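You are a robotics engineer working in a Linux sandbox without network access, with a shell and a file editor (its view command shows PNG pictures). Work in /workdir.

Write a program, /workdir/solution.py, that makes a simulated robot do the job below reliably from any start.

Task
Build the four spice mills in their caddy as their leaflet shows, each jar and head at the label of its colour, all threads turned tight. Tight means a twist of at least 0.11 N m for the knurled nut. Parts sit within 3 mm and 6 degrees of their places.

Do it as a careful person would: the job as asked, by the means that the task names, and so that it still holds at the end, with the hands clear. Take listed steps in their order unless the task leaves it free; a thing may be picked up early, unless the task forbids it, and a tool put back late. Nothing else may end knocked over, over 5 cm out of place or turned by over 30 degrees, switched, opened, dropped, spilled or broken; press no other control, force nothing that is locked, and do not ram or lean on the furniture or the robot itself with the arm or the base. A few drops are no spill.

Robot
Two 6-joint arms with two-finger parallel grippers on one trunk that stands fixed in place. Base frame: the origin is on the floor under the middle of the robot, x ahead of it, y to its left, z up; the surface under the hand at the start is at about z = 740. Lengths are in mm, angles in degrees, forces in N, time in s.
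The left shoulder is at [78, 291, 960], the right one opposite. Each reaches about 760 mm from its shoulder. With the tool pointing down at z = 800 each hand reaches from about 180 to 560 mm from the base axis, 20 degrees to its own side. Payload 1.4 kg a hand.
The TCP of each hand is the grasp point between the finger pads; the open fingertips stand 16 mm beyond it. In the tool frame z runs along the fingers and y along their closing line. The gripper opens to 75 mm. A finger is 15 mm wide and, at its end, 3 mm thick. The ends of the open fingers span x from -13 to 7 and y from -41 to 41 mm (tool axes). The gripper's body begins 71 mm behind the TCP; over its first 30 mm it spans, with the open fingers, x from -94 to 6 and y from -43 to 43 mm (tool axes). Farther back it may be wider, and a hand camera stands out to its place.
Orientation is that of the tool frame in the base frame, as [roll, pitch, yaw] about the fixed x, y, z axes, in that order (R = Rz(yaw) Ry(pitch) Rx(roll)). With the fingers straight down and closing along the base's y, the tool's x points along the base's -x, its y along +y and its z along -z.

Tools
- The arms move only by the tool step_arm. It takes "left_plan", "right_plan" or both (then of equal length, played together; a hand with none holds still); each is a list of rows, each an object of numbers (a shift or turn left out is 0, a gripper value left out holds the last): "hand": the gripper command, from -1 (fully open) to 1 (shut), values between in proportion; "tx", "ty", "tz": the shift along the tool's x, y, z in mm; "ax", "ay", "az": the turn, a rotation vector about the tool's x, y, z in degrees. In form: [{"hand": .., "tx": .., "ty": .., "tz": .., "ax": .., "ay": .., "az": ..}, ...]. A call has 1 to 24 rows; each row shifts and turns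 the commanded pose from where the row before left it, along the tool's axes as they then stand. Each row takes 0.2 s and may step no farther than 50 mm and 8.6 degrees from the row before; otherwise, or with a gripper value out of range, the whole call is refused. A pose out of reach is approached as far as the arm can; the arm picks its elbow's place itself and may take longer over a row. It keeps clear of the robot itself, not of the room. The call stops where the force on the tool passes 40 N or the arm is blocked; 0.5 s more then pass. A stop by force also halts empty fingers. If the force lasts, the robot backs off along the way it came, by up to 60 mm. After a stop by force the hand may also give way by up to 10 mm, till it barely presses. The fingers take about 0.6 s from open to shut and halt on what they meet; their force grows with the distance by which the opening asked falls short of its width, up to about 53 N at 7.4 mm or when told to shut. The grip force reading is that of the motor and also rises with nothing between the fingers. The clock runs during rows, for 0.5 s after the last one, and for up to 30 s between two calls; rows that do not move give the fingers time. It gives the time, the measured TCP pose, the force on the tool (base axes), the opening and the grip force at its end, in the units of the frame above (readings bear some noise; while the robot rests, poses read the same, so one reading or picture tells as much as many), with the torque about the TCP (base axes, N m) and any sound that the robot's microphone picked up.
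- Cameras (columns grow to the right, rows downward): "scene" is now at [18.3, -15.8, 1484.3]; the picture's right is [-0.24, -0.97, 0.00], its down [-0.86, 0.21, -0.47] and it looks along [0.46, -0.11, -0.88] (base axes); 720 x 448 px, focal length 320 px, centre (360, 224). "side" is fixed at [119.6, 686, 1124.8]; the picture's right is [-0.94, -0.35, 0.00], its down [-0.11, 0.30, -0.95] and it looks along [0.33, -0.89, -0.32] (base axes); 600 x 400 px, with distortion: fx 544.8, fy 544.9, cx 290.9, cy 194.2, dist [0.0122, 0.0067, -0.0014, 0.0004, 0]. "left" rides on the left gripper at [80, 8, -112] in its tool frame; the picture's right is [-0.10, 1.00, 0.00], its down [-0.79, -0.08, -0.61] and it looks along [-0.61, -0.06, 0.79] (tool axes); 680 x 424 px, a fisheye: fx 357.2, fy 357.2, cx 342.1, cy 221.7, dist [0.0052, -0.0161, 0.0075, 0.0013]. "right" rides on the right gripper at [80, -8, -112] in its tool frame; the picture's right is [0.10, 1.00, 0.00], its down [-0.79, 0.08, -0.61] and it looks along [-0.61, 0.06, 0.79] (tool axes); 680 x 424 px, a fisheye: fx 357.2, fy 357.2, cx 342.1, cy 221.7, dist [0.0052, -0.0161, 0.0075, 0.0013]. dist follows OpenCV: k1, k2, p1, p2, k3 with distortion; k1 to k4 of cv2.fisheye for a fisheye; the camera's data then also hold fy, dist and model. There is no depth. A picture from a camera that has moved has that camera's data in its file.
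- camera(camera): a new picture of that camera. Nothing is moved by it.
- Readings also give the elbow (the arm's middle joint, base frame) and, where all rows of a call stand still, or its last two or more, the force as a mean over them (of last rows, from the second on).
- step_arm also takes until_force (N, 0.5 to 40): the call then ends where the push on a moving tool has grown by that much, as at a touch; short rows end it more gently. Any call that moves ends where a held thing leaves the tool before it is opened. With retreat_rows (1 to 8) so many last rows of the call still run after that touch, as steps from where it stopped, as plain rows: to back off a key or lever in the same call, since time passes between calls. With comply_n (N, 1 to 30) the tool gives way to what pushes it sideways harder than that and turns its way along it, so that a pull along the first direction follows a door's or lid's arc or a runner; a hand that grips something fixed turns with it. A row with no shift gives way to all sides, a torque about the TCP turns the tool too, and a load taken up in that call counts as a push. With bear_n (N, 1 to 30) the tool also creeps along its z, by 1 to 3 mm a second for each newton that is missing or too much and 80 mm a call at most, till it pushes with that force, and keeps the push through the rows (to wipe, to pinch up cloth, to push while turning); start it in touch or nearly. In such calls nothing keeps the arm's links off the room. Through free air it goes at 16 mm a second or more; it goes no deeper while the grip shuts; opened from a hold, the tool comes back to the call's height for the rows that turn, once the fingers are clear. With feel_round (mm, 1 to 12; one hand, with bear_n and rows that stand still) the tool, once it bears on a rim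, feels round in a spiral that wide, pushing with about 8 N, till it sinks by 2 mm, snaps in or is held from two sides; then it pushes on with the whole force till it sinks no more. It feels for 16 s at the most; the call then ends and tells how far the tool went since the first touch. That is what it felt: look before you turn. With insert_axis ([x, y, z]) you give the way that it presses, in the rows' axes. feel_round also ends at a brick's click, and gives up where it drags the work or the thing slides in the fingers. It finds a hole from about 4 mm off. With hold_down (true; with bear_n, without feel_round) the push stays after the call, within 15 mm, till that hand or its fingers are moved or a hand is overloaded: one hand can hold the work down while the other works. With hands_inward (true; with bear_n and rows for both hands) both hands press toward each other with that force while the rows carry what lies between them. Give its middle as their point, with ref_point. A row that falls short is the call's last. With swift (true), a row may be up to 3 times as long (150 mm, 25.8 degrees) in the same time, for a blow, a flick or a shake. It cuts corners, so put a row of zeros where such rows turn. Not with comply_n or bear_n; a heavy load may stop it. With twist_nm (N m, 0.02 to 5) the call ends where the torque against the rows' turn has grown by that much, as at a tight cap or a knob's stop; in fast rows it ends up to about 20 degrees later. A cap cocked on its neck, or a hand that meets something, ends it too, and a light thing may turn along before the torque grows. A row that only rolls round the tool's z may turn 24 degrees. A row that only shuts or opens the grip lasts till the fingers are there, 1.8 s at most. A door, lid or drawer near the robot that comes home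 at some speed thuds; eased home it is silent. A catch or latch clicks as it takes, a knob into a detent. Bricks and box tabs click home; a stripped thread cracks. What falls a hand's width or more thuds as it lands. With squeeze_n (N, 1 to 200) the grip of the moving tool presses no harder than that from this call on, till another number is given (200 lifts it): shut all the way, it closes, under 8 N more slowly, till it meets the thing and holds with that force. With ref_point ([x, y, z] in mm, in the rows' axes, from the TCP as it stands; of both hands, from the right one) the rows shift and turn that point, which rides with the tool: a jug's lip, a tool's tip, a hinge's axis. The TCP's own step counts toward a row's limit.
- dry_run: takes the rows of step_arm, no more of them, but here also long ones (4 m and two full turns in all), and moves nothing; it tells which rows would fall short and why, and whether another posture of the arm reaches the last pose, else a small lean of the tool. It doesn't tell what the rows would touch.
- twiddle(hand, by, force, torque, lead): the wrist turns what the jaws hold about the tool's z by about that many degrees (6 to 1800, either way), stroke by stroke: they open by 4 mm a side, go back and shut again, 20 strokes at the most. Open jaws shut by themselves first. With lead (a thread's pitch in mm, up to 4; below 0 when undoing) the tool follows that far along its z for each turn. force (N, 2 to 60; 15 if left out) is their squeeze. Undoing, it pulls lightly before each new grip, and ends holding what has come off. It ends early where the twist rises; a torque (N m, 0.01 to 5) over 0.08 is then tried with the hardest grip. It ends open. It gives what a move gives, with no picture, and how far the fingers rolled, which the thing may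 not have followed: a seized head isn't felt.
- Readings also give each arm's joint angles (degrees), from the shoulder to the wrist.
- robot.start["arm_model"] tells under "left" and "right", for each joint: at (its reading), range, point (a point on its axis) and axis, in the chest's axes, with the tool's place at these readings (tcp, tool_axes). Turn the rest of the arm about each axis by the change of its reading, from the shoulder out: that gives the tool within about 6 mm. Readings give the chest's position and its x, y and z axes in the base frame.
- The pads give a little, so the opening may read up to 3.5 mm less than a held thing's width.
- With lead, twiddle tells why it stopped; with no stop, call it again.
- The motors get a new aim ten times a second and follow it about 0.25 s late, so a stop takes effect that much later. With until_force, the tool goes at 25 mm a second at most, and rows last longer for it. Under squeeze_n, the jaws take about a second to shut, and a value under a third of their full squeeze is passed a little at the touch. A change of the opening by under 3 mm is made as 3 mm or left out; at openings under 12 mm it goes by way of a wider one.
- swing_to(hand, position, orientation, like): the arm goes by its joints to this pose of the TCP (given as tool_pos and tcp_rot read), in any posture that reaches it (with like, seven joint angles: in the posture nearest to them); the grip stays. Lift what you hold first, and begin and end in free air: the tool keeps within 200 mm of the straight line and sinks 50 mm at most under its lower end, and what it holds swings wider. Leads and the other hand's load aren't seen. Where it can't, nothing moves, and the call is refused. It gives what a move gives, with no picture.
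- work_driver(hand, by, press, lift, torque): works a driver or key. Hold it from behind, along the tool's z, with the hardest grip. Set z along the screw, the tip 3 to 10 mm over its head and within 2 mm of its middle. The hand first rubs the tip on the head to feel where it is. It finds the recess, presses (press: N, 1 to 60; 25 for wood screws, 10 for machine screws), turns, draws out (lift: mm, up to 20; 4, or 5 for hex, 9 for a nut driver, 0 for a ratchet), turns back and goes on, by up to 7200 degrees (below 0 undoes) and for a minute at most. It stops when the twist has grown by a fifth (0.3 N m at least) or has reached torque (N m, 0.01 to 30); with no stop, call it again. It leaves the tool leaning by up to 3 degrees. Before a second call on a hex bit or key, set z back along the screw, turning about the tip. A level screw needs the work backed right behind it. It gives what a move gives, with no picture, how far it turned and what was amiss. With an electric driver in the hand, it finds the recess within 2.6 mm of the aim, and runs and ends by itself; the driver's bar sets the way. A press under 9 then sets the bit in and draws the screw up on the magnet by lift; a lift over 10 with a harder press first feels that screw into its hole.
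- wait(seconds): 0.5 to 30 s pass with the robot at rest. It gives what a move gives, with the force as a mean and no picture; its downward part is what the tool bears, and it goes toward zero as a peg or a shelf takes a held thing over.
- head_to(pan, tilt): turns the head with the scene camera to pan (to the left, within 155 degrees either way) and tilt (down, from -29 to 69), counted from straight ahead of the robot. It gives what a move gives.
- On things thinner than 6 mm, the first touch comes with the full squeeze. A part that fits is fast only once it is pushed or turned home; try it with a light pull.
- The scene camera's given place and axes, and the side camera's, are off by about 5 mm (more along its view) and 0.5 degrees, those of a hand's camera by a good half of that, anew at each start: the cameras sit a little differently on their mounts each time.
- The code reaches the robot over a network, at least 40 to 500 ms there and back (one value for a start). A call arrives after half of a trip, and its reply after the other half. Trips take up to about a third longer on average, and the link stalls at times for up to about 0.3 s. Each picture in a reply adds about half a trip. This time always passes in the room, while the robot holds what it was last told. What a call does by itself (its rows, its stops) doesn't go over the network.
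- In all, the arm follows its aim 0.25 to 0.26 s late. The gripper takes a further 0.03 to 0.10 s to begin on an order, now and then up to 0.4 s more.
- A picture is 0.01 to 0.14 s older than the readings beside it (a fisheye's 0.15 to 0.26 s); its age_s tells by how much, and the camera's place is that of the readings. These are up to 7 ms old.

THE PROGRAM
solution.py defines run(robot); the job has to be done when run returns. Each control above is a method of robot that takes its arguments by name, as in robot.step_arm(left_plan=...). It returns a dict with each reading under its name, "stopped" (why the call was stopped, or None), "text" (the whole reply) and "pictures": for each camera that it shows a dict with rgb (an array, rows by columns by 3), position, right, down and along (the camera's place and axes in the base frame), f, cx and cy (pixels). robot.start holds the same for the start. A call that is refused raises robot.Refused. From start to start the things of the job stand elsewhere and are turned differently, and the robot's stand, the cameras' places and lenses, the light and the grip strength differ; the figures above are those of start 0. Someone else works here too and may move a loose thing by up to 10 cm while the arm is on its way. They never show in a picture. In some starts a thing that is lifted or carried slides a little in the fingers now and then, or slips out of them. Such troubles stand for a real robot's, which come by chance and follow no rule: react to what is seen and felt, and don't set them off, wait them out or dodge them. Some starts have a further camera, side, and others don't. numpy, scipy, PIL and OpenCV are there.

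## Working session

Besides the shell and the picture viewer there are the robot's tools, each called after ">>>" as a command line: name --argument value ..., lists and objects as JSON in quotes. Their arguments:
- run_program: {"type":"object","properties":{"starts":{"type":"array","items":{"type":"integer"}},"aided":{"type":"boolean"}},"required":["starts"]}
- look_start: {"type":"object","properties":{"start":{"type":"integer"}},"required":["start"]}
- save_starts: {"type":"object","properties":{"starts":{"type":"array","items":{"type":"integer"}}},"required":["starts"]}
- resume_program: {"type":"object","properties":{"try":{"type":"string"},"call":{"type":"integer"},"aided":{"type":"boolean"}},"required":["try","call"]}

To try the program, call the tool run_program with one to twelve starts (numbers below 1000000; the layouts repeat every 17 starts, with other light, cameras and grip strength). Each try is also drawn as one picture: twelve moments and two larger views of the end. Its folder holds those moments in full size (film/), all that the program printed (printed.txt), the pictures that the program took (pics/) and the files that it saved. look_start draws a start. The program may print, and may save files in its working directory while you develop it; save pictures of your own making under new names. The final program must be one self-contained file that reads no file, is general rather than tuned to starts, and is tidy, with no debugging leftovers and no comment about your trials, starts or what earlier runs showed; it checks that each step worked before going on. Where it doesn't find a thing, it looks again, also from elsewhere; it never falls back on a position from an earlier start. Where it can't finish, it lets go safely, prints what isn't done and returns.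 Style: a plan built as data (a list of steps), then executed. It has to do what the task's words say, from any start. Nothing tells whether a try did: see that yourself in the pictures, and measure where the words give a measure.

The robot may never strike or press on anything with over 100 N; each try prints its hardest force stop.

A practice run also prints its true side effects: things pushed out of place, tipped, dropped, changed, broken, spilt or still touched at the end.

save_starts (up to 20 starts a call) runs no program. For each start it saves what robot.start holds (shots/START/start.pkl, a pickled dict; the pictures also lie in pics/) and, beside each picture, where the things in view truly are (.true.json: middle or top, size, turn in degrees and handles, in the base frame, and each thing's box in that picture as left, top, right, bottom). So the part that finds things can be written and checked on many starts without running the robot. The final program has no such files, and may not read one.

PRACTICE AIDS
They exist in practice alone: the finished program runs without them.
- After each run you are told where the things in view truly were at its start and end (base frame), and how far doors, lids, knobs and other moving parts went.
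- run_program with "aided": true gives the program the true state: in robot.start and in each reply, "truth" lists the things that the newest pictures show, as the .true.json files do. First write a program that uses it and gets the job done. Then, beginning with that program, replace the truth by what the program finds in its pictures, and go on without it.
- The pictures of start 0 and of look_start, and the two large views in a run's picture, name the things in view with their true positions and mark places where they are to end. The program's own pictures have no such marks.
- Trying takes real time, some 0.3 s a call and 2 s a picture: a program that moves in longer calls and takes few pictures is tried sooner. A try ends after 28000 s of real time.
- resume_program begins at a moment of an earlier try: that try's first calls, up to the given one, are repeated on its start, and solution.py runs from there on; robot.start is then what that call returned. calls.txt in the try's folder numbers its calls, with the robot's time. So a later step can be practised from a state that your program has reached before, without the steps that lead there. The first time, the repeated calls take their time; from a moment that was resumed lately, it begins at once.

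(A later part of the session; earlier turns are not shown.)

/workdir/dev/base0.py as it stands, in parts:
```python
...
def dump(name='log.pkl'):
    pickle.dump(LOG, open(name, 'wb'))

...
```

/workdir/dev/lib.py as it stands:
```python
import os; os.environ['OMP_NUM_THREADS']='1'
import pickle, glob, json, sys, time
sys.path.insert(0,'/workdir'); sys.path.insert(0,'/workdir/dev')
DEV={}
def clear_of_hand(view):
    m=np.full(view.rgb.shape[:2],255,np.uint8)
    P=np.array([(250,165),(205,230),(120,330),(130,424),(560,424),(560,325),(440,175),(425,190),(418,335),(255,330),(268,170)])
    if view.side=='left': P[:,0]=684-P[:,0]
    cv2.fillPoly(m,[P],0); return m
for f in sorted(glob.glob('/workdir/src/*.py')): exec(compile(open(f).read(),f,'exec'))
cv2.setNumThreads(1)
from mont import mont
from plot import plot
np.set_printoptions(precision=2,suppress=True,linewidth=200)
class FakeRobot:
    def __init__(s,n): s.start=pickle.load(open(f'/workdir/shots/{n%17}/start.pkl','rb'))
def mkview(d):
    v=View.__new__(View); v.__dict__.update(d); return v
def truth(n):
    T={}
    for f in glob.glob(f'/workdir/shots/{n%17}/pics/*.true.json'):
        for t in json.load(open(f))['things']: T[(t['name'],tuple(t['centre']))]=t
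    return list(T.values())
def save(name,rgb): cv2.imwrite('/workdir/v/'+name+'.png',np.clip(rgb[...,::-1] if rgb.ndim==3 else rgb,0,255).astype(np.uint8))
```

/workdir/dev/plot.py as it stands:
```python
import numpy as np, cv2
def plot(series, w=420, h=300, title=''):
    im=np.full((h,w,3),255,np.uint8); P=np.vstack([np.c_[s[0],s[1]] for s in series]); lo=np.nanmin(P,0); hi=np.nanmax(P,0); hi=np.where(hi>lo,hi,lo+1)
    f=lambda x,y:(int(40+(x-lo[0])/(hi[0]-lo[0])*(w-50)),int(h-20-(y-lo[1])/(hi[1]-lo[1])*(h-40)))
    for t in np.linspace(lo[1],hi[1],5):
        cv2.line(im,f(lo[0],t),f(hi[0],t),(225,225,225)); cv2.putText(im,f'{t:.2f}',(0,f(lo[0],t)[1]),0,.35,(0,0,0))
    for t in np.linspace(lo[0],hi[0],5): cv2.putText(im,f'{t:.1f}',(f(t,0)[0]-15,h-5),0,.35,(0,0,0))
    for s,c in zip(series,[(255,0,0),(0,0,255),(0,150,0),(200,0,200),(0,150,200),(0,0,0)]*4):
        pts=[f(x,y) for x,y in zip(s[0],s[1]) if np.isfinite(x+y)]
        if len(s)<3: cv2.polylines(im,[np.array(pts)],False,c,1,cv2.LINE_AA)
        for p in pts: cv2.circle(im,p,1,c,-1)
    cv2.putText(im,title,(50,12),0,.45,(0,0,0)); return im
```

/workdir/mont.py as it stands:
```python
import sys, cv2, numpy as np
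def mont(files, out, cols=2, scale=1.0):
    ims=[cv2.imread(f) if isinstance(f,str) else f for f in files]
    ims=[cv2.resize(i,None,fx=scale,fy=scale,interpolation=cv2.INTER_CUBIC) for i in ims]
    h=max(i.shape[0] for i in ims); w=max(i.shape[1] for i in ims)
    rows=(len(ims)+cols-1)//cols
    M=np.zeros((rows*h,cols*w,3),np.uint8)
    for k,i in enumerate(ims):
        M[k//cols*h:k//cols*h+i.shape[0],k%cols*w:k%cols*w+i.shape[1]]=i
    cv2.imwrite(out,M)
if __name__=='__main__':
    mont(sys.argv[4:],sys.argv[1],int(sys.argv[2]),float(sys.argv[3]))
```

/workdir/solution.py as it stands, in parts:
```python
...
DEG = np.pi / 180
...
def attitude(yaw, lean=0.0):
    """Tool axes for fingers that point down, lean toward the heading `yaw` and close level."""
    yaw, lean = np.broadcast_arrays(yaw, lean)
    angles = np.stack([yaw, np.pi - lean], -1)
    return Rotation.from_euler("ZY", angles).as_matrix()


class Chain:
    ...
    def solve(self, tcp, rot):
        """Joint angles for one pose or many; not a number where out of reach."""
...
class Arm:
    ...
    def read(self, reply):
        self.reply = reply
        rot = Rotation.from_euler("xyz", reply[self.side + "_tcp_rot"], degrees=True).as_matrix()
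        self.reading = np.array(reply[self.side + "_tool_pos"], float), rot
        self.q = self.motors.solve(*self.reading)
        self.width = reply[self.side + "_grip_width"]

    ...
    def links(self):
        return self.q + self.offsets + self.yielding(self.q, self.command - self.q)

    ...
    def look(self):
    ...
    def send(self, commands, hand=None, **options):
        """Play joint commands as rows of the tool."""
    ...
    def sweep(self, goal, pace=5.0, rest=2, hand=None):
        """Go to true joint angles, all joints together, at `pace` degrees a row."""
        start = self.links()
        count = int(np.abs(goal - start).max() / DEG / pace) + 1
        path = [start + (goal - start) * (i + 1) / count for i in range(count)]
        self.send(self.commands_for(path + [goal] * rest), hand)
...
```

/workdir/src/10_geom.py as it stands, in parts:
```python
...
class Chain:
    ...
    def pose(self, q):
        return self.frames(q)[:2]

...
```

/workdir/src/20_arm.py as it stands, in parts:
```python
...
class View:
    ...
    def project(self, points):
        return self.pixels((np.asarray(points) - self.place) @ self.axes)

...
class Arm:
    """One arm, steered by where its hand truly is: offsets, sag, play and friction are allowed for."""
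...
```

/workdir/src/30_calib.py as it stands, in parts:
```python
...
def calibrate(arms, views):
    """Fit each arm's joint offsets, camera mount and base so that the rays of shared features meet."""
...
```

View /workdir/v/a.png

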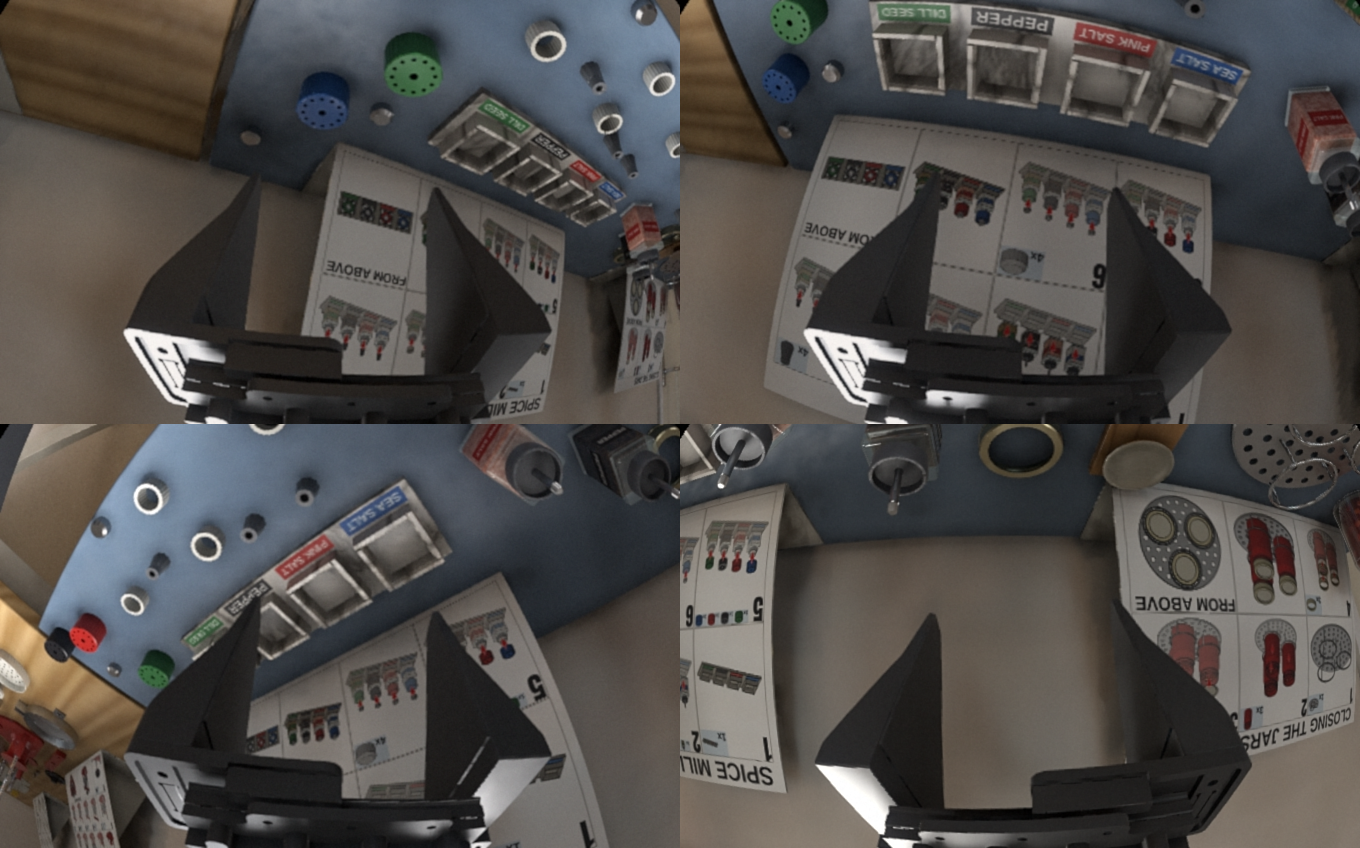

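```bash
cd /workdir/dev && cat > cal5.py <<'EOF'
from lib import *
V,_=pickle.load(open('/workdir/runs/009_start0/log.pkl','rb')); V=[mkview(v) for v in V]
rb=FakeRobot(0); arms={s:Arm(rb,s) for s in ('left','right')}
calibrate(arms,V[:47]); x=DEV['x']; pv=x[34:].reshape(-1,6)
print(len(V),DEV['agreeing'],pv[:47,:3].std(0),np.degrees(pv[:47,3:].std(0)))
for k in (0,17): print('    ',np.degrees(x[k:k+6]),x[k+6:k+9],np.degrees(x[k+9:k+12]),x[k+12:k+15],np.degrees(x[k+15:k+17]))
for v in V[47:]:
    a=arms[v.side]; v.tcp,v.tool=a.chain.pose(v.joints+a.offsets); v.place=v.tcp+v.tool@a.mount[0]; v.axes=v.tool@a.mount[1]
    if hasattr(v,'other'): v.opose=arms['left'].chain.pose(v.other+arms['left'].offsets)
pickle.dump(([vars(v) for v in V],{s:(a.offsets,a.mount,a.chain.tilt,a.chain.shift) for s,a in arms.items()}),open('/workdir/runs/009_start0/cal.pkl','wb'))
def crop(k,P,r=55,s=3):
    u,v=V[k].project(np.array(P,float)).round().astype(int)
    im=cv2.copyMakeBorder(V[k].rgb,200,200,200,200,cv2.BORDER_CONSTANT)[v+200-r:v+200+r,u+200-r:u+200+r]
    im=(255*(im/255.)**.7).astype(np.uint8)
    return cv2.resize(im[::-1,::-1],(330,330),interpolation=cv2.INTER_CUBIC)[...,::-1]
mont([crop(24,(327,-434,765),70),crop(26,(327,-434,765),70),crop(28,(351,-328,755)),crop(29,(345,-263,758),40),
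 crop(30,(345,-263,758),40),crop(31,(270,-275,750),45),crop(32,(270,-275,750),45),crop(34,(470,-280,760),90),
 crop(40,(302,121,835),75),crop(41,(302,121,835),75),crop(42,(315,30,830),90),crop(44,(440,61,815),110)],'/workdir/v/a.png',4)
EOF
python cal5.py
```

```text
68 0.5020502022496813 [0.36 0.46 0.24] [0.07 0.07 0.09]
     [-3.17 -0.47 -0.06  2.05 -2.54  4.64] [ 2.13  0.48 -1.6 ] [ 0.11 -0.4  -0.11] [-2.11 15.48  9.14] [0.1  0.35]
     [ 2.12  0.75 -0.07  1.9  -1.89  2.33] [ 4.67 -3.98 -4.64] [-0.16 -0.18  0.13] [24.21  6.79 11.85] [-0.27 -0.65]
```

View /workdir/v/a.png

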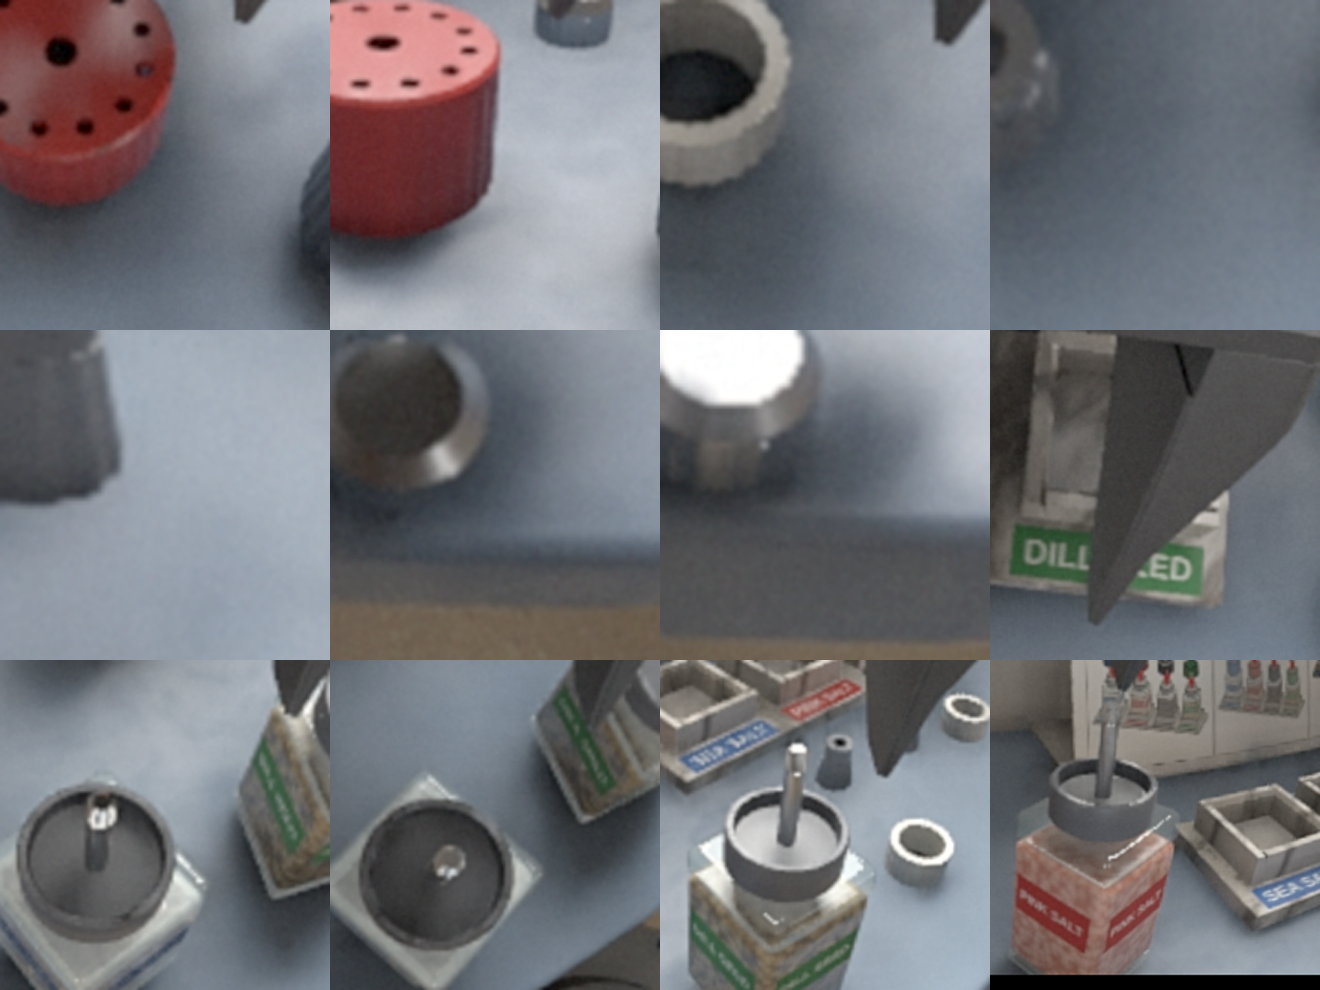

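```bash
cd /workdir/dev && sed -i 's/calibrate(arms,V\[:47\])/calibrate(arms,V[:23])/; s/for v in V\[47:\]/for v in V[23:]/' cal5.py && python cal5.py && cat > g1.py <<'EOF'
from lib import *
V,C=pickle.load(open('/workdir/runs/009_start0/cal.pkl','rb')); V=[mkview(v) for v in V]
def toolortho(v,plane,off=0):
    tcp,R=v.opose
    a=np.arange(-130,130,.5); z=np.arange(-220,40,.5)
    A,Z=np.meshgrid(a,z)
    P=np.stack([A,np.full_like(A,off),Z],-1) if plane=='xz' else np.stack([np.full_like(A,off),A,Z],-1)
    uv=v.project(tcp+P@R.T).astype(np.float32)
    im=cv2.remap(v.rgb,uv[...,0],uv[...,1],cv2.INTER_CUBIC); im=(255*(im/255.)**.6).astype(np.uint8)
    for k in range(-120,130,20):
        for m in range(-220,40,20): cv2.circle(im,((k+130)*2,(m+220)*2),2 if (k==0 or m==0) else 1,(255,255,0),-1)
    print(R.T@(v.place-tcp),v.owidth)
    return im[...,::-1]
for k in range(47,65):
    if hasattr(V[k],'opose'): tcp,R=V[k].opose; print(k,R.T@(V[k].place-tcp),V[k].owidth)
EOF
python g1.py
```

```text
68 0.5808646917534027 [0.11 0.13 0.08] [0.04 0.03 0.04]
     [-0.65 -0.15  0.09  1.63 -2.46  4.64] [ 2.4   0.73 -1.21] [ 0.13 -0.42 -0.12] [0.33 5.3  1.63] [0.1  0.49]
     [-0.46  0.99 -0.7   2.29 -1.94  2.23] [ 4.6  -3.38 -5.61] [-0.06 -0.19  0.12] [-0.26 -5.07 -1.67] [-0.14 -0.49]
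48 [ -30.24 -310.43   48.6 ] 75.0
49 [ -39.24 -303.39   34.8 ] 75.0
51 [-247.33 -202.     44.95] 75.0
52 [-248.61 -188.7    23.99] 75.0
54 [-317.74   22.44   37.92] 75.0
55 [-316.86   36.91   15.99] 75.0
57 [-314.79   22.79   42.73] 0.0
58 [-332.7    23.6    22.48] 0.0
60 [-213.02 -208.56   50.25] 0.0
61 [-219.4  -151.87  -15.34] 0.0
63 [ -70.35 -273.69   -2.01] 0.0
64 [ -69.48 -273.49   -2.15] 0.0
```

```bash
cd /workdir/dev && cat >> g1.py <<'EOF'
mont([toolortho(V[49],'xz',-37),toolortho(V[55],'yz',-5),toolortho(V[58],'yz',-5)],'/workdir/v/a.png',3,.85)
mont([(255*(V[k].rgb/255.)**.6).astype(np.uint8)[::-1,::-1,::-1] for k in (49,52)],'/workdir/v/b.png',2)
EOF
python g1.py >/dev/null
```

```text
(no output)
```

View /workdir/v/a.png

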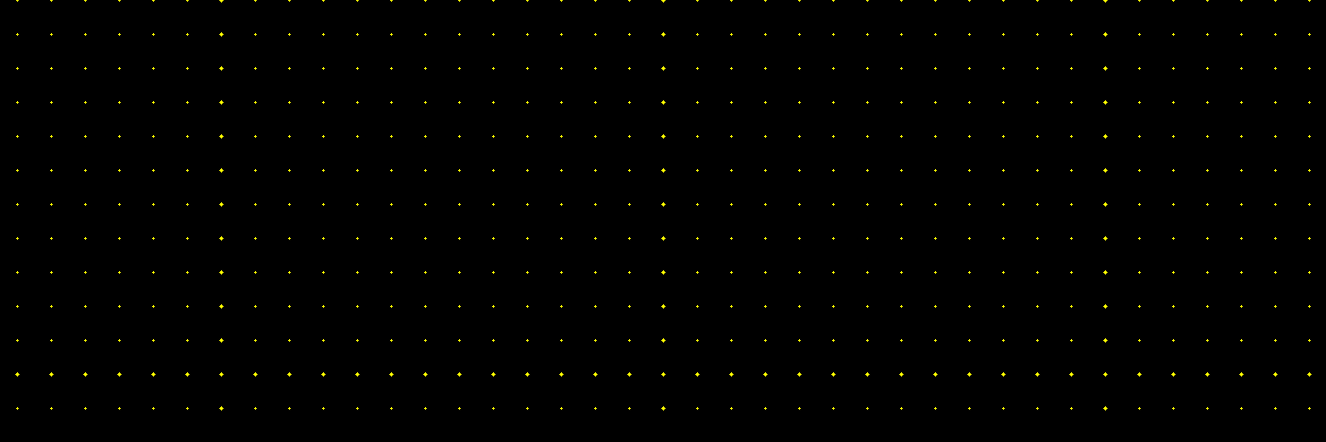

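View /workdir/v/b.png

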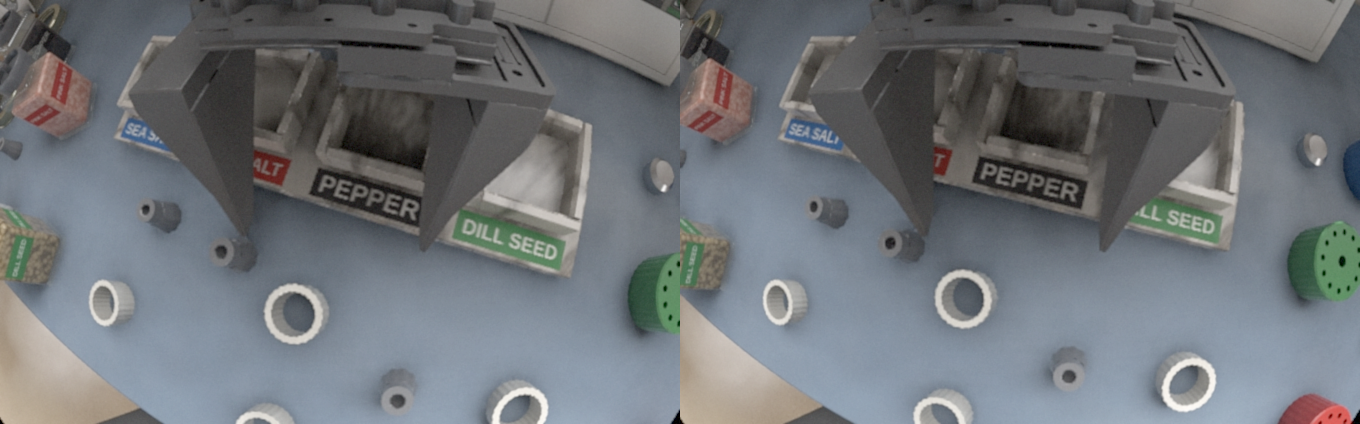

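```bash
cd /workdir/dev && python - <<'EOF'
from lib import *
V,C=pickle.load(open('/workdir/runs/009_start0/cal.pkl','rb')); V=[mkview(v) for v in V]
for k in list(range(22,68,1)):
    v=V[k]; print(k,v.side[0],v.tcp.round(),np.degrees(v.raw[0]).round(),np.degrees(v.raw[1]).round(1))
EOF
cat ../runs/009_start0/printed.txt; tail -5 ../runs/009_start0/calls.txt
```

```text
22 l [ 375. -105.  924.] [ 57.  48.  50.  60. 112.  34.] [ 0.4  0.9  0.2 -1.8  1.1  0.7]
23 r [ 335. -434.  848.] [-23.  24. 106.  50.  90. -23.] [ 0.   1.   0.8 -1.4  1.   0.3]
24 r [ 324. -431.  799.] [-23.  28. 113.  39.  90. -23.] [-0.5  0.9  1.3 -2.   0.7 -0.8]
25 r [ 342. -433.  802.] [-24.  43.  91.  60.  91.  -4.] [-0.3  1.5 -0.9  1.3  1.   0.7]
26 r [ 306. -430.  795.] [-35.   4. 151.  -6.  70. -30.] [-0.3 -1.5  0.6 -0.9 -0.7 -0.7]
27 r [ 342. -330.  851.] [ -5.  19. 112.  48.  91.  -5.] [ 0.2  2.4 -1.9  1.9  0.4  0.6]
28 r [ 342. -328.  788.] [ -5.  27. 117.  35.  90.  -5.] [ 0.4  2.1 -0.6  0.1 -1.1  0.6]
29 r [ 345. -263.  792.] [  6.  40. 100.  54.  89.   6.] [ 0.2  2.3 -1.9  2.5 -1.4  0.2]
30 r [ 325. -265.  784.] [ -0.   4. 160. -21.  71. -25.] [-0.2 -1.1 -0.2 -0.1 -0.9 -0. ]
31 r [ 278. -277.  784.] [  5.  17. 134.  28.  91.   5.] [ 0.4  2.  -1.9  2.4  0.5  0.8]
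32 r [ 274. -277.  770.] [  9.   9. 149.   9.  96.  10.] [  6.3 -15.7  26.2 -36.7  10.3  10. ]
33 r [ 405. -242.  806.] [ 9. 64. 56. 85. 89.  2.] [ -1.5 -37.   43.7 -30.4   0.1   4.8]
34 r [ 409. -241.  805.] [ 9. 65. 54. 86. 89.  2.] [ -6.8 -18.5  22.2 -30.8   2.3   1.3]
35 r [ 409. -242.  804.] [ 9. 65. 54. 86. 89.  2.] [  7.1 -16.2  17.7 -28.7   2.4 -17.7]
36 r [ 409. -242.  804.] [ 9. 65. 54. 86. 89.  2.] [ 13.1 -22.2  27.5 -38.9  10.4  49.6]
37 r [ 391. -245.  796.] [ 9. 65. 58. 86. 88.  2.] [ 18.6 -46.1  71.9 -94.   19.5  20.2]
38 r [ 399. -244.  800.] [ 9. 65. 56. 86. 89.  2.] [ 14.3 -39.2  28.2 -18.6   2.6  21.5]
39 l [295. 119. 954.] [35. 16. 92. 71. 89. 14.] [ 0.2  1.  -0.  -1.3 -0.3  1. ]
40 l [306. 119. 890.] [ 34.  21. 100.  58.  90.  14.] [-0.3  1.2  0.5 -0.8  1.1 -0.5]
41 l [324. 118. 888.] [33. 39. 77. 78. 89.  3.] [-0.5  1.7 -1.6  1.4 -0.7 -0.7]
42 l [299.  64. 883.] [ 44.  11. 114.  34.  92.   4.] [ 0.3 -1.4  0.8 -1.   1.   0.7]
43 l [281.  84. 886.] [ 49. -12. 145.   3. 103.  14.] [ 0.4 -1.2  1.2 -1.6  1.1  0.7]
44 l [412. 105. 880.] [ 33.  12. 119.  11. 105.  18.] [-0.2  0.9 -1.5  1.8  1.   0.8]
45 l [451. 145. 891.] [22. 28. 88. 45. 97. 22.] [-0.2  1.5 -1.6  1.4 -0.9  0.7]
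46 l [322.  53. 962.] [39. 29. 72. 79. 90. 38.] [ 0.3  1.3 -1.1  1.2 -0.9  0.9]
47 l [325.  53. 961.] [38. 29. 72. 78. 89. 39.] [-0.2  1.  -0.8 -1.1 -0.6  0.8]
48 r [ 393. -224.  775.] [12. 66. 59. 81. 86. -7.] [ 10.4 -74.4  64.7 -47.3 -40.1 -45.6]
49 r [ 406. -212.  789.] [13. 67. 53. 84. 85. -7.] [  9.3 -75.8  50.6 -29.9 -39.4 -45.2]
50 l [320.  56. 961.] [43. 32. 67. 81. 90. -2.] [ 0.5  1.2 -0.9  0.8  0.9 -0.6]
51 r [ 384. -235.  772.] [11. 67. 61. 81. 87. -4.] [ 11.9 -75.   63.3 -48.  -41.2 -49. ]
52 r [ 401. -222.  794.] [12. 67. 54. 85. 86. -4.] [ 10.5 -75.6  49.9 -31.2 -40.5 -48.1]
53 l [320.  59. 956.] [ 48.  29.  73.  78.  90. -43.] [ 0.4 -1.9  0.9 -1.1  0.7 -0.7]
54 r [ 377. -235.  773.] [11. 65. 65. 79. 87. -3.] [ 11.5 -72.6  58.8 -45.5 -41.5 -49.3]
55 r [ 395. -237.  793.] [10. 66. 56. 86. 88. -0.] [ 12.7 -75.4  48.2 -31.8 -41.9 -52.3]
56 l [318.  59. 957.] [ 48.  29.  73.  78.  90. -43.] [ 0.4 -1.6 -1.2  1.1 -0.9 -0.7]
57 r [ 380. -221.  771.] [13. 62. 68. 75. 85. -7.] [  9.7 -70.1  55.8 -41.2 -39.7 -46. ]
58 r [ 360. -275.  787.] [ 3. 66. 65. 86. 89. 10.] [ 19.4 -75.   39.2 -32.1 -43.4 -63. ]
59 l [320.  56. 961.] [43. 32. 67. 81. 90. -2.] [-0.4  1.1 -0.7  0.8  0.8  0.7]
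60 r [ 378. -146.  806.] [ 21.  41.  89.  53.  72. -26.] [  1.3 -49.4  34.4 -19.7 -26.8 -26.1]
61 r [ 417. -108.  865.] [ 23.  53.  55.  79.  72. -23.] [ -0.8 -62.   49.  -21.8 -26.1 -29.1]
62 l [324.  53. 958.] [38. 30. 72. 79. 90. 38.] [-0.4 -2.2  1.2 -1.4 -0.7  1.1]
63 r [ 447. -130.  843.] [ 19.  64.  39.  85.  73. -20.] [  1.8 -72.5  84.6 -51.9 -27.3 -32.8]
64 r [ 447. -131.  842.] [ 19.  64.  40.  85.  73. -19.] [  3.2 -73.2  64.4 -31.  -27.4 -33.3]
65 r [ 444. -130.  841.] [ 19.  64.  40.  85.  73. -19.] [-19.9 -56.7  55.1 -10.1  17.9  19.6]
66 r [ 444. -129.  841.] [ 19.  64.  40.  85.  73. -19.] [-19.9 -56.9  55.4 -10.2  17.8  19.6]
67 r [ 444. -128.  841.] [ 19.  64.  40.  85.  73. -19.] [-20.1 -56.9  55.5 -10.3  17.9  19.6]
155 239.6 s camera
156 240.9 s step_arm
157 241.0 s camera
158 241.9 s step_arm
159 242.0 s camera
```

```bash
cd /workdir
cat > build.sh <<'EOF'
#!/bin/bash
# build.sh dev/eN.py : experiment = library + experiment's run()
cd /workdir; (echo "DEV = {}"; cat src/[1-8]*.py; cat "$@") > solution.py; python -m py_compile solution.py
EOF
chmod +x build.sh
cat > dev/e6.py <<'EOF'
import pickle
def run(robot):
    arms = {s: Arm(robot, s) for s in ('left', 'right')}
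    L, R = arms['left'], arms['right']
    F = open('log.txt', 'w')
    def log(tag, a, text=False):
        r = a.reply
        print(tag, 'lag', np.degrees(a.command - a.q).round(1), 'pos', a.reading[0].round(1), 'F', r[a.side + '_ft_force'], r[a.side + '_moment'], 'w', a.width, r[a.side+'_grasp_force'], 't', r['time'], r['stopped'], file=F)
        if text: print('   TEXT:', r['text'].split('time:')[0][:700], '...', [k for k in r if k not in robot.start], file=F)
        F.flush()
    def Q(a, x, y, z, yaw, lean): return a.chain.solve(np.array([x, y, z], float), attitude(yaw * DEG, lean * DEG))
    def go(a, *p, hand=None, text=False):
        try: a.sweep(Q(a, *p), rest=3, hand=hand)
        except Trouble as e: print(e, file=F)
        log(str(p), a, text)
    V = []
    go(L, 330, 50, 960, 0, 0, text=True)
    print(L.reply['text'], file=F)
    go(R, 330, -300, 980, 60, 30)
    for yaw, hand in ((0, -1), (-45, -1), (-90, -1), (-90, 1), (0, 1)):
        go(L, 330, 50, 960, yaw, 0, hand=hand)
        for z in (960, 1030):
            go(R, 330, -120, z, 80, 45); v = R.look(); v.other = L.links(); v.owidth = L.width; V.append(vars(v))
    go(L, 230, 470, 1020, 15, 0, hand=-1)
    for h in (-1, -.5, 0, .5, 1):
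        go(R, 330, -300, 980, 0, 0, hand=h); V.append(vars(R.look()))
    pickle.dump(V, open('log.pkl', 'wb'))
    def swing(a, *p):
        q = Q(a, *p); tcp, rot = a.motors.pose(q)
        a.read(robot.swing_to(hand=a.side, position=tcp.tolist(), orientation=Rotation.from_matrix(rot).as_euler('xyz', degrees=True).tolist()))
        a.command, a.aim = q, (tcp, rot); log('swing', a, True)
    def wiggle(a):
        c = a.command.copy()
        for s in (1, -1):
            a.send([c + s * np.radians(d) * np.ones(6) for d in (1, 2, 3, 4, 4, 4)]); log('wiggle', a)
        a.send([c, c])
    wiggle(R)
    # out of reach
    go(R, 480, -300, 980, 0, 0)
    R.read(robot.step_arm(right_plan=[{'tx': -20}] * 6)); log('far', R, True); print(R.reply['text'], file=F)
    R.read(robot.step_arm(right_plan=[{'tx': 20}] * 6)); log('back', R, True)
    swing(R, 330, -300, 950, 0, 0)
    wiggle(R)
    swing(R, 332, -300, 950, 0, 0)
    wiggle(R)
    # press on the table
    go(R, 275, -135, 850, 0, 0)
    for z in (790, 775, 770, 765, 760, 755, 750, 745, 740, 730, 720, 740, 760, 790):
        q = Q(R, 275, -135, z, 0, 0)
        try: R.send([R.command + (q - R.command) * s for s in (.5, 1, 1, 1, 1)])
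        except Trouble as e: print(e, file=F)
        log(z, R, z in (730, 720))
    go(R, 275, -135, 850, 0, 0); wiggle(R)
    go(R, 275, -135, 790, 0, 0)
    R.read(robot.step_arm(right_plan=[{'tz': 5}] * 14, until_force=4)); log('until', R, True)
    R.read(robot.step_arm(right_plan=[{'tz': -10}] * 6)); log('up', R, True)
    wiggle(R)
    print(robot.dry_run(right_plan=[{'tx': 50}, {'tx': 50},{'tx': 50}, {'ty': 200}])['text'], file=F)
    print(robot.dry_run(right_plan=[{'tz': -50}]), file=F)
EOF
./build.sh dev/e6.py
```

```text
(no output)
```

>>> run_program --starts '[0]'

```text
start 0: the program ran to its end; ended at 125 s after 80 calls; force stops 0; side effects: none; picture: runs/010_start0/film.png
truly, at the start (base frame, mm): sea salt mill jar middle [302.0, 121.0, 800.0], turned 19.0 degrees; grinding ring middle [317.0, -74.0, 748.0], turned 53.0 degrees; grinding cone middle [381.0, 158.0, 753.0], turned 89.0 degrees; blue mill head middle [507.0, -449.0, 755.0], turned 173.0 degrees; pink salt mill jar middle [440.0, 61.0, 800.0], turned 29.0 degrees; grinding ring middle [293.0, -205.0, 748.0], turned 17.0 degrees; grinding cone middle [387.0, -94.0, 753.0], turned -2.0 degrees; red mill head middle [327.0, -434.0, 755.0], turned -162.0 degrees; pepper mill jar middle [486.0, 155.0, 800.0], turned 94.0 degrees; grinding ring middle [366.0, -200.0, 748.0], turned -107.0 degrees; grinding cone middle [383.0, -154.0, 753.0], turned -85.0 degrees; black mill head middle [300.0, -509.0, 755.0], turned -161.0 degrees; dill seed mill jar middle [315.0, 30.0, 800.0], turned -5.0 degrees; grinding ring middle [351.0, -328.0, 748.0], turned 72.0 degrees; grinding cone middle [345.0, -263.0, 753.0], turned -92.0 degrees; green mill head middle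 [433.0, -404.0, 755.0], turned -177.0 degrees
truly, at the end (base frame, mm): sea salt mill jar middle [302.0, 121.0, 800.0], turned 19.0 degrees; grinding ring middle [317.0, -74.0, 748.0], turned 53.0 degrees; grinding cone middle [381.0, 158.0, 753.0], turned 89.0 degrees; blue mill head middle [507.0, -449.0, 755.0], turned 173.0 degrees; pink salt mill jar middle [440.0, 61.0, 800.0], turned 29.0 degrees; grinding ring middle [293.0, -205.0, 748.0], turned 17.0 degrees; grinding cone middle [387.0, -94.0, 753.0], turned -2.0 degrees; red mill head middle [327.0, -434.0, 755.0], turned -162.0 degrees; pepper mill jar middle [486.0, 155.0, 800.0], turned 94.0 degrees; grinding ring middle [366.0, -200.0, 748.0], turned -107.0 degrees; grinding cone middle [383.0, -154.0, 753.0], turned -85.0 degrees; black mill head middle [300.0, -509.0, 755.0], turned -161.0 degrees; dill seed mill jar middle [315.0, 30.0, 800.0], turned -5.0 degrees; grinding ring middle [351.0, -328.0, 748.0], turned 72.0 degrees; grinding cone middle [345.0, -263.0, 753.0], turned -92.0 degrees; green mill head middle [433.0, -404.0, 755.0], turned -177.0 degrees
```

```bash
cd /workdir && cut -c1-420 runs/010_start0/log.txt | grep -v "^(330, -120\|^(330, 50"
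```

```text
   TEXT:  ... ['left_mean force', 'right_mean force', "left joints allow a turn about the tool's z of"]
time: 2.2
left_tool_pos: [327.1, 46.9, 962.2]
left_tcp_rot: [-179.5, 0.0, 179.7]
left_ft_force: [-3.3, 2.9, -3.0]
left_mean force: [-2.53, 2.32, -1.55]
left_moment: [-0.01, -0.06, -0.02]
left_grip_width: 75.0
left_grasp_force: 0.0
left_joint angles: [39.0, 29.1, 0.0, 72.0, 78.6, 89.6, 38.7]
left_elbow: [175.0, 207.0, 1190.8]
right_tool_pos: [299.9, -145.1, 1007.7]
right_tcp_rot: [178.6, 0.5, -179.3]
right_ft_force: [0.0, -0.6, -1.3]
right_mean force: [-0.01, -0.41, 0.03]
right_moment: [-0.01, -0.03, 0.0]
right_grip_width: 75.0
right_grasp_force: 0.1
right_joint angles: [28.2, 10.6, 0.0, 86.6, 81.7, 89.0, 27.6]
right_elbow: [119.8, -268.0, 1219.0]
left joints allow a turn about the tool's z of: [160.0, -80.0]
chest position: [0.1, 0.2, 960.0]
chest axes: [[1.0, 0.0, 0.0], [0.0, 1.0, 0.0], [0.0, 0.0, 1.0]]
head pan, tilt: [-13.9, 61.9]
(330, -300, 980, 60, 30) lag [-0.8 -1.3  0.9 -1.3 -1.3 -1.2] pos [ 331.4 -299.4  982.7] F [3.0, -0.1, 0.5] [-0.01, 0.07, -0.03] w 75.0 0.0 t 7.2 None
(230, 470, 1020, 15, 0) lag [-0.3 -1.5  1.2  0.9 -0.8 -0.6] pos [ 229.7  470.6 1022.9] F [2.2, 1.6, 1.4] [0.01, -0.01, 0.04] w 75.0 0.1 t 47.1 None
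(330, -300, 980, 0, 0) lag [-0.4  1.  -1.1  1.1  0.9  0.5] pos [ 330.3 -301.3  980.6] F [-0.6, 0.0, -1.4] [0.0, -0.07, 0.03] w 75.0 0.1 t 53.3 None
(330, -300, 980, 0, 0) lag [-0.4 -1.7 -0.8 -1.3  0.8 -0.9] pos [ 332.6 -302.   982. ] F [1.0, 1.0, -1.4] [0.03, 0.01, -0.03] w 56.1 0.0 t 54.8 None
(330, -300, 980, 0, 0) lag [ 0.3 -1.7  1.  -1.2 -0.9 -0.8] pos [ 331.8 -297.7  981.1] F [2.9, 0.1, 0.5] [-0.01, 0.05, -0.03] w 38.0 0.1 t 56.4 None
(330, -300, 980, 0, 0) lag [-0.4 -1.5  0.8 -1.1 -0.6 -0.5] pos [ 331.6 -299.9  981. ] F [2.8, 0.4, 0.1] [-0.03, 0.04, -0.03] w 18.9 0.0 t 57.9 None
(330, -300, 980, 0, 0) lag [-0.3 -1.5 -1.1  1.2  1.1  0.9] pos [ 330.2 -301.5  981.6] F [-0.1, 0.6, -1.8] [0.06, -0.05, 0.03] w 0.0 40.9 t 59.4 None
wiggle lag [0.5 0.9 0.7 1.3 0.9 0.6] pos [ 305.8 -296.3  971.8] F [0.2, 0.0, 1.3] [0.05, -0.01, 0.05] w 0.0 40.4 t 61.4 None
wiggle lag [-0.4 -1.8 -0.7 -1.4 -1.  -0.8] pos [ 350.5 -317.7 1015.5] F [0.7, -0.2, -0.1] [-0.04, 0.09, -0.03] w 0.0 40.6 t 63.5 None
(480, -300, 980, 0, 0) lag [  1.2  29.3 -42.2  17.    0.7   0.6] pos [ 413.2 -304.5 1010.7] F [-4.0, 0.2, -1.7] [0.04, -0.05, 0.04] w 0.0 40.8 t 66.8 None
far lag [  1.1  28.1 -40.4  16.5   0.7   0.6] pos [ 418.2 -304.2 1010.6] F [-4.9, 0.3, -1.7] [0.05, -0.02, 0.02] w 0.0 41.0 t 67.6 None
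   TEXT:  ... ['right hand out of reach, approached as far as the arm can', "right joints allow a turn about the tool's z of"]
time: 67.6
left_tool_pos: [228.3, 469.6, 1022.3]
left_tcp_rot: [-179.8, 0.2, -165.0]
left_ft_force: [2.0, 1.9, 0.5]
left_moment: [0.03, -0.01, 0.03]
left_grip_width: 75.0
left_grasp_force: 0.1
left_joint angles: [-40.8, 1.8, 0.0, 93.1, 85.0, 89.7, -25.9]
left_elbow: [81.0, 318.1, 1224.0]
right_tool_pos: [418.2, -304.2, 1010.6]
right_tcp_rot: [-179.6, 3.2, 179.2]
right_ft_force: [-4.9, 0.3, -1.7]
right_moment: [0.05, -0.02, 0.02]
right_grip_width: 0.0
right_grasp_force: 41.0
right_joint angles: [-0.5, 27.9, 0.0, 62.2, 86.7, 90.4, 0.2]
right_elbow: [203.0, -301.0, 1193.0]
right hand out of reach, approached as far as the arm can: row 1 (row 1: joint 4 at its end (1 is at the shoulder); short by 16.0 mm and 0.0 degrees)
right joints allow a turn about the tool's z of: [120.0, -120.0]
chest position: [0.1, 0.2, 960.0]
chest axes: [[1.0, 0.0, 0.0], [0.0, 1.0, 0.0], [0.0, 0.0, 1.0]]
head pan, tilt: [-13.9, 61.9]
back lag [  1.   54.2 -75.5  22.    0.7   0.4] pos [ 294.6 -302.1 1004.2] F [2.2, -0.3, 1.7] [0.03, 0.06, 0.01] w 0.0 39.9 t 69.4 None
   TEXT:  ... ["right joints allow a turn about the tool's z of"]
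swing lag [ 0.3  0.7  0.4 -2.2 -0.2 -0.4] pos [ 322.9 -301.7  956.2] F [0.6, -0.8, 0.7] [-0.03, 0.04, -0.02] w 0.0 40.4 t 70.3 None
   TEXT:  ... []
wiggle lag [0.2 1.3 0.7 1.3 0.9 0.7] pos [ 301.9 -290.3  931. ] F [0.2, -0.1, 0.8] [0.03, -0.06, 0.0] w 0.0 40.8 t 72.1 None
wiggle lag [-0.3 -1.7 -0.5 -1.7 -0.9 -0.7] pos [ 355.3 -312.5  973.1] F [1.1, 0.7, -1.4] [-0.04, 0.07, -0.02] w 0.0 41.1 t 74.3 None
swing lag [0.3 1.2 0.5 1.2 0.7 0.6] pos [ 339.2 -299.7  956.2] F [-1.3, 0.4, 0.4] [-0.01, -0.04, 0.06] w 0.0 40.6 t 76.3 None
   TEXT:  ... []
wiggle lag [0.5 1.  0.7 1.4 0.8 0.8] pos [ 304.2 -292.   929.9] F [-0.8, -0.5, 0.4] [0.02, -0.02, 0.02] w 0.0 41.0 t 78.1 None
wiggle lag [-0.5 -1.5 -0.8 -1.6 -1.  -0.9] pos [ 356.4 -311.9  972.9] F [0.0, 0.2, -0.9] [0.01, 0.05, -0.04] w 0.0 41.0 t 80.3 None
(275, -135, 850, 0, 0) lag [ 0.1  1.2  0.6 -1.1  0.8  0.8] pos [ 274.2 -133.2  849.7] F [-0.4, -0.4, 1.8] [-0.01, 0.04, 0.03] w 0.0 41.0 t 84.0 None
790 lag [-0.4  0.8  0.8 -1.5 -0.1 -0.2] pos [ 275.9 -132.7  796.8] F [0.0, 0.3, 0.4] [-0.05, 0.04, 0.02] w 0.0 41.5 t 85.7 None
775 lag [-0.4  1.2  0.7 -1.5 -0.2 -0.2] pos [ 276.7 -132.2  783.1] F [0.7, -0.2, 1.4] [-0.01, 0.05, 0.01] w 0.0 40.8 t 87.2 None
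770 lag [-0.4  1.3  0.8 -1.6 -0.2 -0.2] pos [ 277.5 -131.7  778.8] F [-0.1, 0.6, 2.4] [-0.08, 0.04, 0.01] w 0.0 40.5 t 88.8 None
765 lag [-0.4  1.4  0.7 -1.6 -0.1 -0.2] pos [ 276.7 -131.8  773.7] F [0.1, 0.0, 1.8] [-0.03, 0.01, 0.02] w 0.0 40.7 t 90.4 None
760 lag [-0.5  1.2  0.8 -1.4 -0.2 -0.2] pos [ 277.5 -131.2  768.1] F [-0.5, 0.5, 2.0] [-0.03, 0.03, 0.0] w 0.0 41.0 t 92.0 None
755 lag [-0.4  1.3  0.6 -1.3 -0.2 -0.2] pos [ 277.1 -131.6  762.8] F [0.4, 0.9, 1.5] [-0.03, 0.04, -0.01] w 0.0 40.5 t 93.6 None
750 lag [-0.5  1.2  0.8 -1.5 -0.2 -0.3] pos [ 277.2 -131.2  757.7] F [-0.7, -0.3, 1.1] [0.02, 0.05, -0.01] w 0.0 41.4 t 95.3 None
745 lag [-0.4  1.8  0.7 -2.  -0.1 -0.3] pos [ 277.1 -131.4  755.8] F [-0.4, -0.2, 8.6] [-0.01, -0.05, 0.01] w 0.0 40.9 t 96.9 None
740 lag [-0.4  2.7  0.8 -3.  -0.1 -0.3] pos [ 277.1 -131.5  755.3] F [-0.8, -1.5, 11.7] [-0.06, -0.04, 0.0] w 0.0 41.0 t 98.5 None
730 lag [-0.3  4.4  1.  -5.   0.1 -0.2] pos [ 277.  -131.6  754.7] F [-2.1, -2.1, 21.9] [-0.01, -0.15, 0.0] w 0.0 40.7 t 100.1 None
   TEXT:  ... ['left_mean force', 'right_mean force', "right joints allow a turn about the tool's z of"]
720 lag [-0.1  5.7  1.7 -7.7  0.6  0.1] pos [ 276.7 -131.1  753.8] F [-2.0, -3.0, 30.4] [-0.06, -0.2, 0.0] w 0.0 40.6 t 101.7 None
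   TEXT:  ... ['left_mean force', 'right_mean force', "right joints allow a turn about the tool's z of"]
740 lag [-0.   2.2  1.5 -3.8  0.6  0.2] pos [ 277.2 -131.5  755.6] F [1.0, 0.1, 13.8] [-0.08, -0.07, 0.06] w 0.0 41.1 t 103.3 None
760 lag [-0.1 -1.2  1.   0.   0.6  0.2] pos [ 276.4 -131.5  757. ] F [2.4, 1.8, -0.1] [-0.02, 0.03, 0.02] w 0.0 40.6 t 104.9 None
790 lag [-0.1 -1.5 -0.6  1.4  0.6  0.3] pos [ 270.9 -135.4  781. ] F [0.3, -0.6, -1.5] [0.04, -0.02, -0.01] w 0.0 40.9 t 106.5 None
(275, -135, 850, 0, 0) lag [-0.2 -1.6 -1.   1.6  0.8  0.7] pos [ 279.2 -135.7  851. ] F [-0.2, 0.1, -1.7] [0.04, -0.01, 0.0] w 0.0 41.0 t 108.5 None
wiggle lag [0.6 0.9 0.4 1.7 1.  0.8] pos [ 246.6 -150.2  839.4] F [-0.3, -0.5, 0.6] [0.06, -0.03, 0.01] w 0.0 40.8 t 110.2 None
wiggle lag [-0.3 -1.7 -1.1 -1.  -1.  -0.7] pos [ 318.3 -130.1  884.4] F [0.7, 0.2, -1.7] [-0.09, -0.01, 0.01] w 0.0 41.2 t 112.4 None
(275, -135, 790, 0, 0) lag [ 0.2  1.2  0.2 -1.2  0.7  0.3] pos [ 271.4 -135.5  788.8] F [0.1, -0.2, 1.1] [-0.01, 0.03, 0.03] w 0.0 40.6 t 115.4 None
until lag [ 0.1 -4.7 -0.7  5.4  0.8  0.3] pos [ 272.1 -134.4  756.5] F [-0.2, 1.1, 3.5] [0.04, -0.03, 0.01] w 0.0 40.7 t 117.8 stopped in row 9 (right hand): the force on the tool changed by as much as was asked; the commanded pose now lies on the row's line, as far along as the tool got
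   TEXT:  ... ["right joints allow a turn about the tool's z of", 'stopped in row 9 (right hand)']
up lag [ 0.2  3.3  1.7 -5.9  0.7  0.4] pos [ 269.2 -137.5  805. ] F [0.2, -0.7, -1.8] [0.04, -0.04, 0.01] w 0.0 40.8 t 119.6 None
   TEXT:  ... ["right joints allow a turn about the tool's z of"]
wiggle lag [ 0.3  7.1  2.  -6.3  1.   0.7] pos [ 227.9 -156.5  798.9] F [0.7, -0.3, 0.5] [0.06, 0.0, 0.03] w 0.0 40.7 t 121.4 None
wiggle lag [-0.5  2.7  2.7 -9.3 -0.9 -0.9] pos [ 313.4 -123.7  837.1] F [0.2, 0.6, -1.5] [-0.06, 0.01, -0.05] w 0.0 41.3 t 123.6 None
right hand would fall short: row 3, 4 (row 3: the arm would meet the robot's body; short by 51.0 mm and 0.0 degrees; no clear posture reaches the last pose from here)
{'stopped': None, 'text': 'every row is in reach', 'every row is in reach': '', 'pictures': {}}
```

```bash
cd /workdir/dev
cat > g1.py <<'EOF'
from lib import *
_,C=pickle.load(open('/workdir/runs/009_start0/cal.pkl','rb'))
V=[mkview(v) for v in pickle.load(open('/workdir/runs/010_start0/log.pkl','rb'))]
rb=FakeRobot(0); arms={s:Arm(rb,s) for s in ('left','right')}
for s,a in arms.items(): a.offsets,a.mount,a.chain.tilt,a.chain.shift=C[s]
for v in V:
    a=arms[v.side]; v.tcp,v.tool=a.chain.pose(v.joints+a.offsets); v.place=v.tcp+v.tool@a.mount[0]; v.axes=v.tool@a.mount[1]
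    if hasattr(v,'other'): v.opose=arms['left'].chain.pose(v.other+arms['left'].offsets)
def toolortho(v,plane,off=0):
    tcp,R=v.opose
    a=np.arange(-130,130,.5); z=np.arange(-220,40,.5)
    A,Z=np.meshgrid(a,z)
    P=np.stack([A,np.full_like(A,off),Z],-1) if plane=='xz' else np.stack([np.full_like(A,off),A,Z],-1)
    uv=v.project(tcp+P@R.T).astype(np.float32)
    im=cv2.remap(v.rgb,uv[...,0],uv[...,1],cv2.INTER_CUBIC); im=(255*(im/255.)**.6).astype(np.uint8)
    for k in range(-120,130,20):
        for m in range(-220,40,20): cv2.circle(im,((k+130)*2,(m+220)*2),2 if (k==0 or m==0) else 1,(255,255,0),-1)
    return im[...,::-1]
if __name__=='__main__':
  for k,v in enumerate(V[:10]): tcp,R=v.opose; print(k,R.T@(v.place-tcp),v.owidth)
  mont([toolortho(V[1],'xz',-37),toolortho(V[9],'xz',0),toolortho(V[5],'yz',-25)],'/workdir/v/a.png',3,.85)
  mont([(255*(V[k].rgb/255.)**.6).astype(np.uint8)[::-1,::-1,::-1] for k in (1,3)],'/workdir/v/b.png',2)
EOF
python g1.py
```

```text
0 [  50.02 -315.39  -13.6 ] 75.0
1 [  52.48 -317.32  -85.3 ] 75.0
2 [-191.65 -257.18  -13.19] 75.0
3 [-189.86 -259.56  -84.42] 75.0
4 [-320.71  -44.9   -19.08] 75.0
5 [-320.03  -48.14  -92.43] 75.0
6 [-322.39  -46.3   -22.1 ] 0.0
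7 [-322.11  -47.18  -93.96] 0.0
8 [  49.68 -317.32  -11.26] 0.0
9 [  52.33 -317.44  -84.21] 0.0
```

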